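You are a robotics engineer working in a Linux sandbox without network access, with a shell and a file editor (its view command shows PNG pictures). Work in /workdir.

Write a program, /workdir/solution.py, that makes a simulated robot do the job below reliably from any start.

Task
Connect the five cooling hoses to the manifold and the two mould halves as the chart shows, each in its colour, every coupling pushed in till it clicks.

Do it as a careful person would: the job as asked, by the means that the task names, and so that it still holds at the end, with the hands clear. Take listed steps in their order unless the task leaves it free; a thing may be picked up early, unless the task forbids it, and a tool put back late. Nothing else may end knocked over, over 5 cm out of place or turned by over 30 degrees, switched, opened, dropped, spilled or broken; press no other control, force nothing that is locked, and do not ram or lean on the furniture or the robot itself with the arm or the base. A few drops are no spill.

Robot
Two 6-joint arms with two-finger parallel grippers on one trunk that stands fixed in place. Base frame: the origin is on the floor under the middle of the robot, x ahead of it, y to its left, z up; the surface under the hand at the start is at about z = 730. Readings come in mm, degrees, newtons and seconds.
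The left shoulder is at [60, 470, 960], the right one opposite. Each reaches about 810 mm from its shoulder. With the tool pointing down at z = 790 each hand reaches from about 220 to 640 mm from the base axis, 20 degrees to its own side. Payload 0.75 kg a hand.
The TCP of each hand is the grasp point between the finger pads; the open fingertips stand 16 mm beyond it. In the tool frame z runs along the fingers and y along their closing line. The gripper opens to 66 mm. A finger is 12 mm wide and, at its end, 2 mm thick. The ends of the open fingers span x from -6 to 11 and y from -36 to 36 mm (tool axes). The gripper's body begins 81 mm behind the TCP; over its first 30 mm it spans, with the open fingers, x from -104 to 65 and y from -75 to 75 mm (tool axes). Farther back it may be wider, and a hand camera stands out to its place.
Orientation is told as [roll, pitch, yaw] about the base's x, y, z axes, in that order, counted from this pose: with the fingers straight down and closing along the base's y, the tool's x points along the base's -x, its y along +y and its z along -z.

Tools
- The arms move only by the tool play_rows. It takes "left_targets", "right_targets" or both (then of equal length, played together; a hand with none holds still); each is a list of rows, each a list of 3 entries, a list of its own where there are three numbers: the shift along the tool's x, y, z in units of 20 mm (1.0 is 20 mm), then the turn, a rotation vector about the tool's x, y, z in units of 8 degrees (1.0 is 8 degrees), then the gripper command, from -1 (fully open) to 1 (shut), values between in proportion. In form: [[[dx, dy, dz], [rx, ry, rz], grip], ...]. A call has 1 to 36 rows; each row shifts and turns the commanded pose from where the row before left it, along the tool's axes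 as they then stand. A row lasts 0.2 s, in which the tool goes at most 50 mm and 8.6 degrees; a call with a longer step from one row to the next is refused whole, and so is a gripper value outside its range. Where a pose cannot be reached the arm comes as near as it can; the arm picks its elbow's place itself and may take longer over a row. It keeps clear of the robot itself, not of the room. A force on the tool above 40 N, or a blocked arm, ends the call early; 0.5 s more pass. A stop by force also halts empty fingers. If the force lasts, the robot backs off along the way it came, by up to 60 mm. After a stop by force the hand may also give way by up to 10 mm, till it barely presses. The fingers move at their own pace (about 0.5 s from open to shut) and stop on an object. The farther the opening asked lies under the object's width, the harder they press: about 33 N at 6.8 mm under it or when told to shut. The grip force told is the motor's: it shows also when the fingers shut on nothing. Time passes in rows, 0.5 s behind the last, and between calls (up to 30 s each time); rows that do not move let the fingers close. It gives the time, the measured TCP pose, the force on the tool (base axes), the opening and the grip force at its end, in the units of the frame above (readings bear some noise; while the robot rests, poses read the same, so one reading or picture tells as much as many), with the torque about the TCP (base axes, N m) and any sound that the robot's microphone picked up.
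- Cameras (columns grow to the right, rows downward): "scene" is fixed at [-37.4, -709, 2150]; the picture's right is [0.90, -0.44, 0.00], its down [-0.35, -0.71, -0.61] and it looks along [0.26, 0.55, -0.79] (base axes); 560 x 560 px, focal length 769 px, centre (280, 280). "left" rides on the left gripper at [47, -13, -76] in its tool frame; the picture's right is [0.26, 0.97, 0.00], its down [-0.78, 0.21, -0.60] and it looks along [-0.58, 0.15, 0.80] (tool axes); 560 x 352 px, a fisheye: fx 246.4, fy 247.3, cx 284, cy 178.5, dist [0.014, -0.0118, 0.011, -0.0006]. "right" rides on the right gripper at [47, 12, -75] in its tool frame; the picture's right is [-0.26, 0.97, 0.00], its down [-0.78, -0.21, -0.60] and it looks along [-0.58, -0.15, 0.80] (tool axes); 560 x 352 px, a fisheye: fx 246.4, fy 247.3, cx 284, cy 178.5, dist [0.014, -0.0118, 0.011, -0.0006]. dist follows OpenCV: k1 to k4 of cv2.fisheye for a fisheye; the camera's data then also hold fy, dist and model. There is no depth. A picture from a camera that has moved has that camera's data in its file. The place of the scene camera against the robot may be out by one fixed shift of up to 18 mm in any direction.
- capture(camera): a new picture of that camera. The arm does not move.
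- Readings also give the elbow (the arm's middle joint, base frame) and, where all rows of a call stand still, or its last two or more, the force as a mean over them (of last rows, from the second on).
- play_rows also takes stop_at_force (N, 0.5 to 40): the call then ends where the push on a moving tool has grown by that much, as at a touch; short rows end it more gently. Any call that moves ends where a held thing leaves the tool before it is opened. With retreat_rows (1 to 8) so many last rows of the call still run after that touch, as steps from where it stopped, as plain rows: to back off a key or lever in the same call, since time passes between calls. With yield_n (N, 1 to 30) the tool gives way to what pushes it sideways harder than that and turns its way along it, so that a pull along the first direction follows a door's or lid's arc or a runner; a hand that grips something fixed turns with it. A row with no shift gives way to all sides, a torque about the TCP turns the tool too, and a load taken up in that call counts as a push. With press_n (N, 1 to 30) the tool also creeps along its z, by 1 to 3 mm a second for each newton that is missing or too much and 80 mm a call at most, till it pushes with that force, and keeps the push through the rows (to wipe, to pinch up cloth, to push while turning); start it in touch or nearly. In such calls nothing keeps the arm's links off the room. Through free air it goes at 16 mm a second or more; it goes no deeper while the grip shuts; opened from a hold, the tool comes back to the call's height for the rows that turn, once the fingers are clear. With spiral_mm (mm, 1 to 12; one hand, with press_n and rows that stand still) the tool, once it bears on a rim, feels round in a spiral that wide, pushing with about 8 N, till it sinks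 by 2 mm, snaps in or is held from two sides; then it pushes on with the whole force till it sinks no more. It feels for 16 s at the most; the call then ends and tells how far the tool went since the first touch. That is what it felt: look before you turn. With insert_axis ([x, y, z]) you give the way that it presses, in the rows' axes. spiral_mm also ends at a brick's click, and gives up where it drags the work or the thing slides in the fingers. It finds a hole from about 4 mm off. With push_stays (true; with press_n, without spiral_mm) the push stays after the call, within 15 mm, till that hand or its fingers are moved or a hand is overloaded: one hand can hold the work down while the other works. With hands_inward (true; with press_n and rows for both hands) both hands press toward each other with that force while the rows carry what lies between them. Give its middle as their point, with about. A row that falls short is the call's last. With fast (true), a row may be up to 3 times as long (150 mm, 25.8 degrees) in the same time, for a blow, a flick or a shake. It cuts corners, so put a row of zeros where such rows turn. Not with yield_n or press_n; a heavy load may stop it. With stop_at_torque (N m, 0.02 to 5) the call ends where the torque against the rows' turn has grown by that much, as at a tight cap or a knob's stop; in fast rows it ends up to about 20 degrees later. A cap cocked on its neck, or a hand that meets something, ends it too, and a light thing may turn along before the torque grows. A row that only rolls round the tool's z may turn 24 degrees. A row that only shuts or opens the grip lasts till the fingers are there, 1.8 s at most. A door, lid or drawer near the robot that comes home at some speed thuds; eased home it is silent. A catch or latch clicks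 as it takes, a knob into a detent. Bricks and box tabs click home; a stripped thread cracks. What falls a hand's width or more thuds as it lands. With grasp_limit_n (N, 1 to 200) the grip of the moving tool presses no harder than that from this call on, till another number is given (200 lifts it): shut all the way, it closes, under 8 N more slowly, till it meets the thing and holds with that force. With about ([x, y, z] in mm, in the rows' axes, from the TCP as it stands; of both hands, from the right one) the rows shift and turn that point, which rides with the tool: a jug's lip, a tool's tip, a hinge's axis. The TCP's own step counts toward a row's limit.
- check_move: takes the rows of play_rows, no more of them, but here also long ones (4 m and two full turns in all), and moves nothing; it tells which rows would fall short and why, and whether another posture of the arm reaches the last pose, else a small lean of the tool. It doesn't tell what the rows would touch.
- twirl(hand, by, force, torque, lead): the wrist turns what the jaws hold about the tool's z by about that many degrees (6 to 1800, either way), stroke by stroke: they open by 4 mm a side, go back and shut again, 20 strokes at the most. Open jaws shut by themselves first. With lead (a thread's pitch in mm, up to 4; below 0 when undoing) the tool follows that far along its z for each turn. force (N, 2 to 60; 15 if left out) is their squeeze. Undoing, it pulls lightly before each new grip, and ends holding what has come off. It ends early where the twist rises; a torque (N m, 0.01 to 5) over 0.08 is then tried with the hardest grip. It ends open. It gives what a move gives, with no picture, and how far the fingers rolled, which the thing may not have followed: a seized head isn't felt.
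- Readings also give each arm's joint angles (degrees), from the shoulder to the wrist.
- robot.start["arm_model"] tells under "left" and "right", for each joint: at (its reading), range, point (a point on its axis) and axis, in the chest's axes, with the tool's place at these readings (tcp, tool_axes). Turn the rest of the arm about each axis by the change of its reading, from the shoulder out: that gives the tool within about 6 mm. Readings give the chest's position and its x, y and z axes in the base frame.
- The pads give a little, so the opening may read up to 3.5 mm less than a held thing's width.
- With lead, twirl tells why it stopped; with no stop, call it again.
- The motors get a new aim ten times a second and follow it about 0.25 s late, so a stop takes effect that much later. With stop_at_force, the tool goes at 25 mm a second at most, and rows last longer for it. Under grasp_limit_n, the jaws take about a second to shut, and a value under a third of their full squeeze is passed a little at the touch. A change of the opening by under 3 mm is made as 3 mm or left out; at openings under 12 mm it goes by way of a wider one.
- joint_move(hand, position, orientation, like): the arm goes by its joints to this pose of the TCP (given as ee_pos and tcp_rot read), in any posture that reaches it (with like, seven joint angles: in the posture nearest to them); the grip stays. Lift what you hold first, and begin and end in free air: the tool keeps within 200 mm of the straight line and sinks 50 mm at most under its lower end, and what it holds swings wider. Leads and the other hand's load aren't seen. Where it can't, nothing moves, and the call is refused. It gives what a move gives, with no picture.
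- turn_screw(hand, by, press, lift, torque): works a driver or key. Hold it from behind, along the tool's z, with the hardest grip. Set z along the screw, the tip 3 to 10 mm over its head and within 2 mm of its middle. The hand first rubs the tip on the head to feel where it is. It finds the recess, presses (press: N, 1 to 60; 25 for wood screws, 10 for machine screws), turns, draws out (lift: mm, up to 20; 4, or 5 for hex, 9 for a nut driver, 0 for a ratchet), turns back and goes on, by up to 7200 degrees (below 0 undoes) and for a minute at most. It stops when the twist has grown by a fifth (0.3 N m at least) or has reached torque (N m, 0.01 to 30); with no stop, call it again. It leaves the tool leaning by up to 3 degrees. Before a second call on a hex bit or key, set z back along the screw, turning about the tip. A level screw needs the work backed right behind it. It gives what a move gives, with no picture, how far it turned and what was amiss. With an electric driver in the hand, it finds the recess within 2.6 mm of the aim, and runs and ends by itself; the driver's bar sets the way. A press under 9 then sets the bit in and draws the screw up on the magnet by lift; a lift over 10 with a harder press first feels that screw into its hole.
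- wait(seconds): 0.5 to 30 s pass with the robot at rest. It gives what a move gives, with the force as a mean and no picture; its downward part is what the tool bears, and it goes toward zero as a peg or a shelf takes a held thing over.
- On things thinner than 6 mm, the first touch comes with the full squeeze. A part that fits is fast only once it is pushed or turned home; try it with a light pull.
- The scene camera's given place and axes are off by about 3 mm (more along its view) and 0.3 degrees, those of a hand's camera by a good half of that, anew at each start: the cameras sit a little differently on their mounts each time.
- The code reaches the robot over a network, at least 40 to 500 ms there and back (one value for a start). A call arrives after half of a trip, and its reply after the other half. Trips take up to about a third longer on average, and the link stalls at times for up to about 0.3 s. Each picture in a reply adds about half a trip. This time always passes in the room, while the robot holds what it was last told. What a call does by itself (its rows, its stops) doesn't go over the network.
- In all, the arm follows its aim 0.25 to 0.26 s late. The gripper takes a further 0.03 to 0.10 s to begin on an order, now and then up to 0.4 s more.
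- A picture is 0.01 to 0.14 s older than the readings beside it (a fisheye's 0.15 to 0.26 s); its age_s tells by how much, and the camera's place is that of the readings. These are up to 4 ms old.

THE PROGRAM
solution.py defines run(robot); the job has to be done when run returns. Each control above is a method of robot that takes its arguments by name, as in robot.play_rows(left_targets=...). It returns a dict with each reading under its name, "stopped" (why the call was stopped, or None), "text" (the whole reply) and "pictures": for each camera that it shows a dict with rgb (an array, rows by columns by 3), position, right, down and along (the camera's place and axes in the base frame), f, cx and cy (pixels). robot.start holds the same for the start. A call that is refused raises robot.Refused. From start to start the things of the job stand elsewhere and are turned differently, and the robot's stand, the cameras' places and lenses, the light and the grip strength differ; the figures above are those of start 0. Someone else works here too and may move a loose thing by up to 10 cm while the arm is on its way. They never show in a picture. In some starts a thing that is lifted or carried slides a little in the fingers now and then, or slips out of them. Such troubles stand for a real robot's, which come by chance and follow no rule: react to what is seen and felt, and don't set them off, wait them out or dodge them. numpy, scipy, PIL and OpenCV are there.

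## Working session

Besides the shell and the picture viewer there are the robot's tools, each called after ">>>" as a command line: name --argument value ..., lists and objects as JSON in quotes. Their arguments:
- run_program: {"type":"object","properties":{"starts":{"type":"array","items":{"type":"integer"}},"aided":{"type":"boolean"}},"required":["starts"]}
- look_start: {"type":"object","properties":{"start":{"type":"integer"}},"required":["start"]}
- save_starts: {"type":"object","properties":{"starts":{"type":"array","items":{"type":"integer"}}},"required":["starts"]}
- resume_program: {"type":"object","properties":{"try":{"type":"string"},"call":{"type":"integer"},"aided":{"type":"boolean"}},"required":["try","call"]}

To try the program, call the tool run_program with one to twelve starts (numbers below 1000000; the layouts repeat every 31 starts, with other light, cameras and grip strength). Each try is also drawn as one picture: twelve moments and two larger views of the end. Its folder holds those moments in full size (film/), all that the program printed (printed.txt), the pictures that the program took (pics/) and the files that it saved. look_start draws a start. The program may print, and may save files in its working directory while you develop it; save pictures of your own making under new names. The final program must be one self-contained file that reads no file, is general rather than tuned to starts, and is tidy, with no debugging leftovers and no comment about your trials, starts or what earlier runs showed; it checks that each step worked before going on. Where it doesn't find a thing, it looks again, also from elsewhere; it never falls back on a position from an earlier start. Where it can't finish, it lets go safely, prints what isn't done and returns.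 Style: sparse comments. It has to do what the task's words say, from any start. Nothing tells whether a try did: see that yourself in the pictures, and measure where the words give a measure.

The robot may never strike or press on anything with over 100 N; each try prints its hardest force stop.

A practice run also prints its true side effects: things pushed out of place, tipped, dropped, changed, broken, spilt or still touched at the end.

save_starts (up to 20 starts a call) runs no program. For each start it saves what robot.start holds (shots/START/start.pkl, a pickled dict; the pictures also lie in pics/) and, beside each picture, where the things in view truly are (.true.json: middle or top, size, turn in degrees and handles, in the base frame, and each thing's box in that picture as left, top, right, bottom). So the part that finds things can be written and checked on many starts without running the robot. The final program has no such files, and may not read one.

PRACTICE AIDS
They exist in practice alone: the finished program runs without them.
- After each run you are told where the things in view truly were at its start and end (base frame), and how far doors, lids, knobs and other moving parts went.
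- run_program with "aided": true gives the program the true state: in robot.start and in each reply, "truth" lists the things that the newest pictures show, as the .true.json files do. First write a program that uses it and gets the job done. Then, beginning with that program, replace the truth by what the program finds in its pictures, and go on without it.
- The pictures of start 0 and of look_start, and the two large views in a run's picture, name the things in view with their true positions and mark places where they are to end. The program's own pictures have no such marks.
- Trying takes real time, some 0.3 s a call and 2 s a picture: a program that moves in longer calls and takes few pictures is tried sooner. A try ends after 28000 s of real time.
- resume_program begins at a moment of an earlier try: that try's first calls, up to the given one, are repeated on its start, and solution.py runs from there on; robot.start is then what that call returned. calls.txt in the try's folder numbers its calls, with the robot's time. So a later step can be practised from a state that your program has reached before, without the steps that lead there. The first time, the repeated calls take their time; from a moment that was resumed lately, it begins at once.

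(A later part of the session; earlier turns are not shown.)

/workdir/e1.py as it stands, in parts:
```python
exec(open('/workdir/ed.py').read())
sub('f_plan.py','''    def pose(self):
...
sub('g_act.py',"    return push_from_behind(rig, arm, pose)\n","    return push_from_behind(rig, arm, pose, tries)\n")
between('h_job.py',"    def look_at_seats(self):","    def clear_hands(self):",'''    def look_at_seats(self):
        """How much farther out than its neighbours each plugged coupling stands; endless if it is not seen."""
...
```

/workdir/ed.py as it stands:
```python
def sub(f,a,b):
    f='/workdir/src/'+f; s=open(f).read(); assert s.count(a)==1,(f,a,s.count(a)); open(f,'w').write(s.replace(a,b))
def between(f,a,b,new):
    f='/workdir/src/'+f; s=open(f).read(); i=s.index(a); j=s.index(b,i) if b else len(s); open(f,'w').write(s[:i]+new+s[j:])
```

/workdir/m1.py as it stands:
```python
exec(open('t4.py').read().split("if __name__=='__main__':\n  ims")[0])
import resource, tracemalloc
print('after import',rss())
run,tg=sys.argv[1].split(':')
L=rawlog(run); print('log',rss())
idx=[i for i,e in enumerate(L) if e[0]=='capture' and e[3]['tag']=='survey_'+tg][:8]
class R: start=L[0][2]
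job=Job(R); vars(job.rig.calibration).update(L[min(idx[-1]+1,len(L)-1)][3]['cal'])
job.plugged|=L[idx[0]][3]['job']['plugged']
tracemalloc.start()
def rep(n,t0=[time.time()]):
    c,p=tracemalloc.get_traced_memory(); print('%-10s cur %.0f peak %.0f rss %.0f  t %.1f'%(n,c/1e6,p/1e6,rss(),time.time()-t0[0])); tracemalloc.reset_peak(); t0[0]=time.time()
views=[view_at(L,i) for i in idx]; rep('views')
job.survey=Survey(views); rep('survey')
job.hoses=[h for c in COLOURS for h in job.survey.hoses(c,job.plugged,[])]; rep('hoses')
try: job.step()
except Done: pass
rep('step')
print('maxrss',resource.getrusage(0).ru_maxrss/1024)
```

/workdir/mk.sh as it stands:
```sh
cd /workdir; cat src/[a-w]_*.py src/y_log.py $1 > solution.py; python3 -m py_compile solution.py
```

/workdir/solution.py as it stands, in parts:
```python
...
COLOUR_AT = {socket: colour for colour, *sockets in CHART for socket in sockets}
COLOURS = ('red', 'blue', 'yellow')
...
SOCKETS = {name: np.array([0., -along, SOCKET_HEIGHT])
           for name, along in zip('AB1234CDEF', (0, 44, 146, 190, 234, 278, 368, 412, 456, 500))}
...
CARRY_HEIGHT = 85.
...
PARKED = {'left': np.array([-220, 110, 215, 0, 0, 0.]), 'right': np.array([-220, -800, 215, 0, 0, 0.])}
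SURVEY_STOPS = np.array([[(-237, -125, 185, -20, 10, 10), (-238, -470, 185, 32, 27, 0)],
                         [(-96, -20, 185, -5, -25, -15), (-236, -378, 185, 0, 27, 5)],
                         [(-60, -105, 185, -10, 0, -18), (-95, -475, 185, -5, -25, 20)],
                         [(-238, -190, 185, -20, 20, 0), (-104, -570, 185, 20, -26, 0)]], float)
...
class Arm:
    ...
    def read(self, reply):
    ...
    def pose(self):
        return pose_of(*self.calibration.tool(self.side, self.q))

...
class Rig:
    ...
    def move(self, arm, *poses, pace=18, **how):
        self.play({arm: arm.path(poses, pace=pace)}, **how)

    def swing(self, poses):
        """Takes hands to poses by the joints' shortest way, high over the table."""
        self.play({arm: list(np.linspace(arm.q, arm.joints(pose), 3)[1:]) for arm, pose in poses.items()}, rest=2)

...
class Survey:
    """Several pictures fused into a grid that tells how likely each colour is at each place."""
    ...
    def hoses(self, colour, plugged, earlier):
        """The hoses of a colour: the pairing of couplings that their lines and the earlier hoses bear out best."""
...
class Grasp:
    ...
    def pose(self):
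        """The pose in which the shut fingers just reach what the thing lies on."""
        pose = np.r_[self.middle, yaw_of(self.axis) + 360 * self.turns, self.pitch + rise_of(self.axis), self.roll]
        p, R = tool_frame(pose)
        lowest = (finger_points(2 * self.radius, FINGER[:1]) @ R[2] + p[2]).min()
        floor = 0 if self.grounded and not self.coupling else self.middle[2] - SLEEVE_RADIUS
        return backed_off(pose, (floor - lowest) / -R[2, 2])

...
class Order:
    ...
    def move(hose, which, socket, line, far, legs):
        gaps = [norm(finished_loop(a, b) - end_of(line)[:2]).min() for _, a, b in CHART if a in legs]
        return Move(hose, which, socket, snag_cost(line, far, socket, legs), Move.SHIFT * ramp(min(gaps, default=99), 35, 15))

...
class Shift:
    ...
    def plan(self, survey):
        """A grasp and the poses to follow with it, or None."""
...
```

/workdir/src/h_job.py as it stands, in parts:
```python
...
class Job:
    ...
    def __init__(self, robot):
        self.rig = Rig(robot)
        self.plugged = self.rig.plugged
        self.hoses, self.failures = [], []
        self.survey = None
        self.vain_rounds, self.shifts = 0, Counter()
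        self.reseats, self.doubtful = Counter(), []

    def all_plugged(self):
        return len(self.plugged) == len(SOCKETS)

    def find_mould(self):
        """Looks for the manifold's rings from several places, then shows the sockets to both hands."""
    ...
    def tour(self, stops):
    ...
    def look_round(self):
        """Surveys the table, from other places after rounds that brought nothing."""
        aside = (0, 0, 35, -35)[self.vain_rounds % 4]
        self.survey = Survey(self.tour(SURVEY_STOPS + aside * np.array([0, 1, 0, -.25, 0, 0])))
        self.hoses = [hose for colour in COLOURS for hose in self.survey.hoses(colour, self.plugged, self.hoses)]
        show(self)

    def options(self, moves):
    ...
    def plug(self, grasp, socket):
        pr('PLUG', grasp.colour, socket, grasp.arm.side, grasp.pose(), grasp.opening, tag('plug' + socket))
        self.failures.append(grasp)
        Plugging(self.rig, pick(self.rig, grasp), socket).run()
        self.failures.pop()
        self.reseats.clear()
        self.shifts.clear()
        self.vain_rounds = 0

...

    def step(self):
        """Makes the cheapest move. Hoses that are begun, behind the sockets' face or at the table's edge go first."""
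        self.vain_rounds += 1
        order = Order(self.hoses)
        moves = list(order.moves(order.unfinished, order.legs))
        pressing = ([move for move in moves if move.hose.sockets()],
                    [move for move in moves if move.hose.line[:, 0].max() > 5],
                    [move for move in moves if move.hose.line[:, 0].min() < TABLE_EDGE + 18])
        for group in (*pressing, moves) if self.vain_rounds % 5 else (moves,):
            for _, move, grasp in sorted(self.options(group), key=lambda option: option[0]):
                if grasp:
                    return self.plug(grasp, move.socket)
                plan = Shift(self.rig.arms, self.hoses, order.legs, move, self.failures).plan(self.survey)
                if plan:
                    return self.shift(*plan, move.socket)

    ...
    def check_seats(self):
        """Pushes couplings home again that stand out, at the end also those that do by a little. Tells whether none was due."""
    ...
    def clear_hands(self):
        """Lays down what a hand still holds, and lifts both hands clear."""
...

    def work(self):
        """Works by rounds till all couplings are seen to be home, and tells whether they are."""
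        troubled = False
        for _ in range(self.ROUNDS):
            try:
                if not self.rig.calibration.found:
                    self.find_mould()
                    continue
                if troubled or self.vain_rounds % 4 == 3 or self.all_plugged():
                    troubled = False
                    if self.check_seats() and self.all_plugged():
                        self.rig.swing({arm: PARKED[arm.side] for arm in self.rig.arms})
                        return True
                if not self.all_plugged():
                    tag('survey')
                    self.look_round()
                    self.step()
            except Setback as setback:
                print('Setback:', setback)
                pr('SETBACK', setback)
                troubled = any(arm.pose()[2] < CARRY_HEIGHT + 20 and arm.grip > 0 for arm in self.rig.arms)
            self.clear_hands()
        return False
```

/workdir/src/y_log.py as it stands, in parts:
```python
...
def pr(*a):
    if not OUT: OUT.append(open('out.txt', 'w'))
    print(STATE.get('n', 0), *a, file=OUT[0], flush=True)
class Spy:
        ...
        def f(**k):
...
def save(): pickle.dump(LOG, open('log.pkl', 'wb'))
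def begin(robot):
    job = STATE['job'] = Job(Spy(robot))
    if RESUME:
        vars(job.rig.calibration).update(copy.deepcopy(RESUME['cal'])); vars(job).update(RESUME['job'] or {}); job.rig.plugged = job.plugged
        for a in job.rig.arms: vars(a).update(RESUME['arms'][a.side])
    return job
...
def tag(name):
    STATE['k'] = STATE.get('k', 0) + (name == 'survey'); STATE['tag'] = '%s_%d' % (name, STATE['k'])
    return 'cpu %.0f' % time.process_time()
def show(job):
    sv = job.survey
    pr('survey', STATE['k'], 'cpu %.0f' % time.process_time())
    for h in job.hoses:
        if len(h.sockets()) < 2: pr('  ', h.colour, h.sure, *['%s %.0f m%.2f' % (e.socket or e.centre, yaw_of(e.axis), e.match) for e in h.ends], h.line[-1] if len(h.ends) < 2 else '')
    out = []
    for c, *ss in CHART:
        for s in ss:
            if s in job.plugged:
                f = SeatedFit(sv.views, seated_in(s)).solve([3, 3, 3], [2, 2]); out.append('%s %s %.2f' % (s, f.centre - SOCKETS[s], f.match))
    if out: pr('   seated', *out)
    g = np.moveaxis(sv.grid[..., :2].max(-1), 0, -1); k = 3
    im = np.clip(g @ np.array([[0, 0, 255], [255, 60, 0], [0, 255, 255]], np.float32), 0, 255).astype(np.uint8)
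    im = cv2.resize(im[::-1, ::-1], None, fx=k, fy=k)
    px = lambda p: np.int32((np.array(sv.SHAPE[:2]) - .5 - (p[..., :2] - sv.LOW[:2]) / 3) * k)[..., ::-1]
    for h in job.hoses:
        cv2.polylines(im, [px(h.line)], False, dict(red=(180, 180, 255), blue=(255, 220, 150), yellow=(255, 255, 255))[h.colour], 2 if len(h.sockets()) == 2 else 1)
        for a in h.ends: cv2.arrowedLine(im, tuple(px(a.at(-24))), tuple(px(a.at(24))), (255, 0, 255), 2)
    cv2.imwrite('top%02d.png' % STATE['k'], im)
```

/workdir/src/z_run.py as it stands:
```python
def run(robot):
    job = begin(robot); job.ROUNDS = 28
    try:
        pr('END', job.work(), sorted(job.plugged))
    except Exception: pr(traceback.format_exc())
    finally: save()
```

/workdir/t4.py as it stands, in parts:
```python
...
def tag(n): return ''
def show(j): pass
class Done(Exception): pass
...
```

```bash
cd /workdir && python3 - <<'E'
exec(open('/workdir/ed.py').read())
sub('h_job.py', "        self.survey = None\n", "")
sub('h_job.py', '''        self.survey = Survey(self.tour(SURVEY_STOPS + aside * np.array([0, 1, 0, -.25, 0, 0])))
        self.hoses = [hose for colour in COLOURS for hose in self.survey.hoses(colour, self.plugged, self.hoses)]
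        show(self)
''', '''        self.vain_rounds += 1
        survey = Survey(self.tour(SURVEY_STOPS + aside * np.array([0, 1, 0, -.25, 0, 0])))
        self.hoses = [hose for colour in COLOURS for hose in survey.hoses(colour, self.plugged, self.hoses)]
        show(self, survey)
        return survey
''')
sub('h_job.py', '''    def step(self):
        """Makes the cheapest move. Hoses that are begun, behind the sockets' face or at the table's edge go first."""
        self.vain_rounds += 1
''', '''    def step(self, survey):
        """Makes the cheapest move. Hoses that are begun, behind the sockets' face or at the table's edge go first."""
''')
sub('h_job.py', ".plan(self.survey)", ".plan(survey)")
sub('h_job.py', '''        self.failures.pop()
''', '''        print(f'The {grasp.colour} hose clicked into socket {socket}.')
        self.failures.pop()
''')
between('h_job.py', "    def work(self):", None, '''    def work(self):
        """Works by rounds till all couplings are seen to be home. After any trouble it lets go and plans anew."""
        troubled = False
        for _ in range(self.ROUNDS):
            try:
                if not self.rig.calibration.found:
                    self.find_mould()
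                    continue
                if troubled or self.vain_rounds % 4 == 3 or self.all_plugged():
                    troubled = False
                    if self.check_seats() and self.all_plugged():
                        self.rig.swing({arm: PARKED[arm.side] for arm in self.rig.arms})
                        return
                if not self.all_plugged():
                    tag('survey')
                    self.step(self.look_round())
            except Exception as trouble:
                print(f'{type(trouble).__name__}: {trouble}')
                pr('SETBACK', trouble, '' if isinstance(trouble, Setback) else traceback.format_exc())
                troubled = any(arm.pose()[2] < CARRY_HEIGHT + 20 and arm.grip > 0 for arm in self.rig.arms)
            self.clear_hands()

    def report(self):
        undone = [socket for socket in SOCKETS if socket not in self.plugged or socket in self.doubtful]
        for socket in undone:
            print(f'Not done: no {COLOUR_AT[socket]} hose is seen to be home in socket {socket}.')
        if not undone:
            print('All five hoses are connected.')
''')
sub('y_log.py', "def show(job):\n    sv = job.survey\n", "def show(job, sv):\n")
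open('/workdir/src/z_run.py','w').write('''def run(robot):
    job = begin(robot); job.ROUNDS = 28
    try:
        job.work(); job.report(); pr('END', sorted(job.plugged), job.doubtful)
    except Exception: pr(traceback.format_exc())
    finally: save()
''')
open('/workdir/src/z_final.py','w').write('''

def run(robot):
    job = Job(robot)
    job.work()
    job.report()
''')
E
sed -i 's/job.step()/job.step(job.survey)/; s/def show(j): pass/def show(*a): pass/' t4.py m1.py
cat > final.sh <<'E'
cd /workdir; cat src/[a-w]_*.py src/z_final.py | grep -vE '^\s*(pr|tag|show)\(' | cat -s > /tmp/f.py
python3 - <<'P'
import re
s=open('/tmp/f.py').read()
s=re.sub(r'\n+(?=(def |class |@|# ----))', '\n\n\n', s)
s=re.sub(r'(\n@[^\n]*)\n+', r'\1\n', s)
s=re.sub(r'(\n# ----[^\n]*)\n+', r'\1\n\n', s)
open('/workdir/solution.py','w').write(s)
P
python3 -m py_compile solution.py; wc solution.py
E
sh final.sh; grep -nE "\bpr\(|\btag\(|show\(|truth|pickle|open\(" solution.py; python3 -m pyflakes solution.py 2>&1 | head; awk 'length>130' solution.py | wc -l; awk '{print length}' solution.py | sort -n | tail -3
```

```text
 1790 10835 87533 solution.py
python3.13: No module named pyflakes
8
136
141
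144
```

```bash
cd /workdir && cat > lint.py <<'E'
import ast,re,collections
s=open('solution.py').read(); t=ast.parse(s)
words=collections.Counter(re.findall(r'[A-Za-z_]\w*',re.sub(r'""".*?"""|#[^\n]*','',s,flags=re.S)))
for n in ast.walk(t):
    if isinstance(n,(ast.FunctionDef,ast.ClassDef)) and words[n.name]<2 and not n.name.startswith('__'): print('unused def',n.name)
    if isinstance(n,(ast.Import,ast.ImportFrom)):
        for a in n.names:
            if words[(a.asname or a.name)]<2: print('unused import',a.name)
    if isinstance(n,ast.Name) and isinstance(n.ctx,ast.Store) and words[n.id]<2: print('unused name',n.id,n.lineno)
loads={n.attr for n in ast.walk(t) if isinstance(n,ast.Attribute) and isinstance(n.ctx,ast.Load)}
for n in ast.walk(t):
    if isinstance(n,ast.Attribute) and isinstance(n.ctx,ast.Store) and n.attr not in loads: print('unused attr',n.attr,n.lineno)
    if isinstance(n,ast.FunctionDef):
        used={m.id for m in ast.walk(n) if isinstance(m,ast.Name) and isinstance(m.ctx,ast.Load)}
        for m in ast.walk(n):
            if isinstance(m,ast.Name) and isinstance(m.ctx,ast.Store) and m.id not in used and m.id!='_': print('unused local',n.name,m.id)
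        for a in n.args.args:
            if a.arg not in used and a.arg!='self': print('unused arg',n.name,a.arg)
E
python3 lint.py; sed -n 1,60p solution.py; grep -n -B3 -A3 "^# ----" solution.py | sed -n 1,70p; tail -40 solution.py
```

```text
unused arg _in_sight seen
unused arg _colours covers
"""Connects the five cooling hoses of the cup mould as its chart shows.

Lengths are in mm. Unless told otherwise, places are in the mould's frame: the origin is on the
table under socket A, x runs into the sockets, y to the left along their row and z up.
"""
from collections import Counter
from contextlib import suppress
from dataclasses import dataclass, replace
from functools import lru_cache
from itertools import combinations, islice, product

import cv2
import numpy as np
from scipy import ndimage as ndi
from scipy.spatial import cKDTree
from scipy.spatial.transform import Rotation

SIDES = ('left', 'right')
AHEAD, LEFT, UP = np.eye(3)
TOOL_DOWN = np.diag([-1., 1., -1.])
JOINTS = [0, 1, 3, 4, 5, 6]
TABLE_HEIGHT = 730.

CHART = (('blue', 'A', '1'), ('red', 'B', '3'), ('blue', '2', 'C'), ('red', '4', 'F'), ('yellow', 'D', 'E'))
COLOUR_AT = {socket: colour for colour, *sockets in CHART for socket in sockets}
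COLOURS = ('red', 'blue', 'yellow')
BRASS = COLOURS.index('yellow')
HOSE_LENGTH = {'red': 420., 'blue': 420., 'yellow': 250.}
HOSE_RADIUS = 4.
SLEEVE_RADIUS = 8.
HALF_COUPLING = 24.
SEATED = 12.
LATCH_DEPTH = 14.

SOCKET_HEIGHT = 46.
RING_RADIUS = 10.
MOUTH = np.array([-1., 0., -.4])
SOCKETS = {name: np.array([0., -along, SOCKET_HEIGHT])
           for name, along in zip('AB1234CDEF', (0, 44, 146, 190, 234, 278, 368, 412, 456, 500))}
SOCKET_PAINT = ['grey'] * 2 + ['blue'] * 2 + ['red'] * 2 + ['grey'] * 4
BLOCKS = (('grey', (1, -87, 0), (106, 43, 86)), ('blue', (1, -212, 0), (60, -113, 86)),
          ('red', (1, -311, 0), (60, -212, 86)), ('grey', (1, -530, 0), (106, -338, 86)),
          ('grey', (35, -500, 86), (100, -368, 122)))
KEEP_OUT = (((-300, -1000, 0), (300, -685, 55)), ((135, -700, 0), (300, 100, 400)))
ROBOT_STAND = (-500, -1000, 0), (175, 1000, 838)
TABLE_EDGE = -263.
TABLE_TOP = (-255, -660), (0, 165)
LAY_DOWN = (-225, -600), (-60, 110)
TRAVEL_HEIGHT = 175.
CARRY_HEIGHT = 85.

# Poses of the left and the right hand: x, y, z, yaw, pitch, roll.
PARKED = {'left': np.array([-220, 110, 215, 0, 0, 0.]), 'right': np.array([-220, -800, 215, 0, 0, 0.])}
SURVEY_STOPS = np.array([[(-237, -125, 185, -20, 10, 10), (-238, -470, 185, 32, 27, 0)],
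                         [(-96, -20, 185, -5, -25, -15), (-236, -378, 185, 0, 27, 5)],
                         [(-60, -105, 185, -10, 0, -18), (-95, -475, 185, -5, -25, 20)],
                         [(-238, -190, 185, -20, 20, 0), (-104, -570, 185, 20, -26, 0)]], float)
CHECK_STOPS = [(side, sockets, np.array([-5, y, 135, 0, 0, 0.]))
               for side, sockets, y in (('left', 'AB1', -60), ('left', '1234', -200), ('right', 'CDEF', -445))]

65-HELD_POINT = np.array([0., 0., 14.])
66-
67-
68:# ---------------------------------------------------------------- geometry
69-
70-def norm(v):
71-    return np.linalg.norm(v, axis=-1)
--
205-        return np.minimum(q - self.limits[0], self.limits[1] - q).min() > np.radians(4)
206-
207-
208:# ---------------------------------------------------------------- pictures
209-
210-class View:
211-    """A hand camera's picture, its colour maps and where it was taken."""
--
324-    return values.reshape(-1, *image.shape[2:])[:len(flat)].reshape(uv.shape[:-1] + image.shape[2:])
325-
326-
327:# ---------------------------------------------------------------- where the arms truly are
328-
329-class Calibration:
330-    """Kalman filter on the socket rings for the mould's place and each arm's errors.
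--
449-        return {} if rivals and rivals[0] > options[ranked[0]] - 4 else dict(ranked[0])
450-
451-
452:# ---------------------------------------------------------------- moving the arms
453-
454-class Setback(Exception):
455-    """A step did not work and has to be planned anew."""
--
602-        return view.mind_blocks()
603-
604-
605:# ---------------------------------------------------------------- couplings
606-
607-@dataclass(eq=False)
608-class Coupling:
--
750-        self.bloom = .35 * (guess.colour == 'yellow')
751-
752-
753:# ---------------------------------------------------------------- the hoses on the table
754-
755-@dataclass(eq=False)
756-class Hose:
--
946-        return hoses + (self.strays(colour, hoses) if len(options[0][1]) < count else [])
947-
948-
949:# ---------------------------------------------------------------- planning grasps
950-
951-def box_points(low, high, spacing=16):
952-    return np.array(list(product(*[np.linspace(a, b, int((b - a) / spacing) + 2) for a, b in zip(low, high)])))
--
1146-    return None
1147-
1148-
1149:# ---------------------------------------------------------------- the order of the work
1150-
1151-def loop_depth(socket):
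1152-    """How far a finished hose stands out from the sockets' face."""
--
1351-        return second_best
1352-
1353-
1354:# ---------------------------------------------------------------- handling the hoses
1355-
1356-def sighted(views, grasp, within):
            if arm.laden and arm.opening > 3:
                with suppress(Setback):
                    lower(self.rig, arm)
            for _ in range(3):
                if arm.laden or arm.pose()[2] < TRAVEL_HEIGHT - 25:
                    with suppress(Setback):
                        let_go(self.rig, arm)

    def work(self):
        """Works by rounds till all couplings are seen to be home. After any trouble it lets go and plans anew."""
        troubled = False
        for _ in range(self.ROUNDS):
            try:
                if not self.rig.calibration.found:
                    self.find_mould()
                    continue
                if troubled or self.vain_rounds % 4 == 3 or self.all_plugged():
                    troubled = False
                    if self.check_seats() and self.all_plugged():
                        self.rig.swing({arm: PARKED[arm.side] for arm in self.rig.arms})
                        return
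                if not self.all_plugged():
                    self.step(self.look_round())
            except Exception as trouble:
                print(f'{type(trouble).__name__}: {trouble}')
                troubled = any(arm.pose()[2] < CARRY_HEIGHT + 20 and arm.grip > 0 for arm in self.rig.arms)
            self.clear_hands()

    def report(self):
        undone = [socket for socket in SOCKETS if socket not in self.plugged or socket in self.doubtful]
        for socket in undone:
            print(f'Not done: no {COLOUR_AT[socket]} hose is seen to be home in socket {socket}.')
        if not undone:
            print('All five hoses are connected.')


def run(robot):
    job = Job(robot)
    job.work()
    job.report()
```

```bash
cd /workdir && cp solution.py old/final_1025.py && (nohup sh -c 'while true; do echo $(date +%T) $(free -m | awk "/Mem/{print \$3}"); sleep 5; done' > /tmp/mem.log 2>&1 &) ; sleep 1; echo ok
```

```text
ok
```

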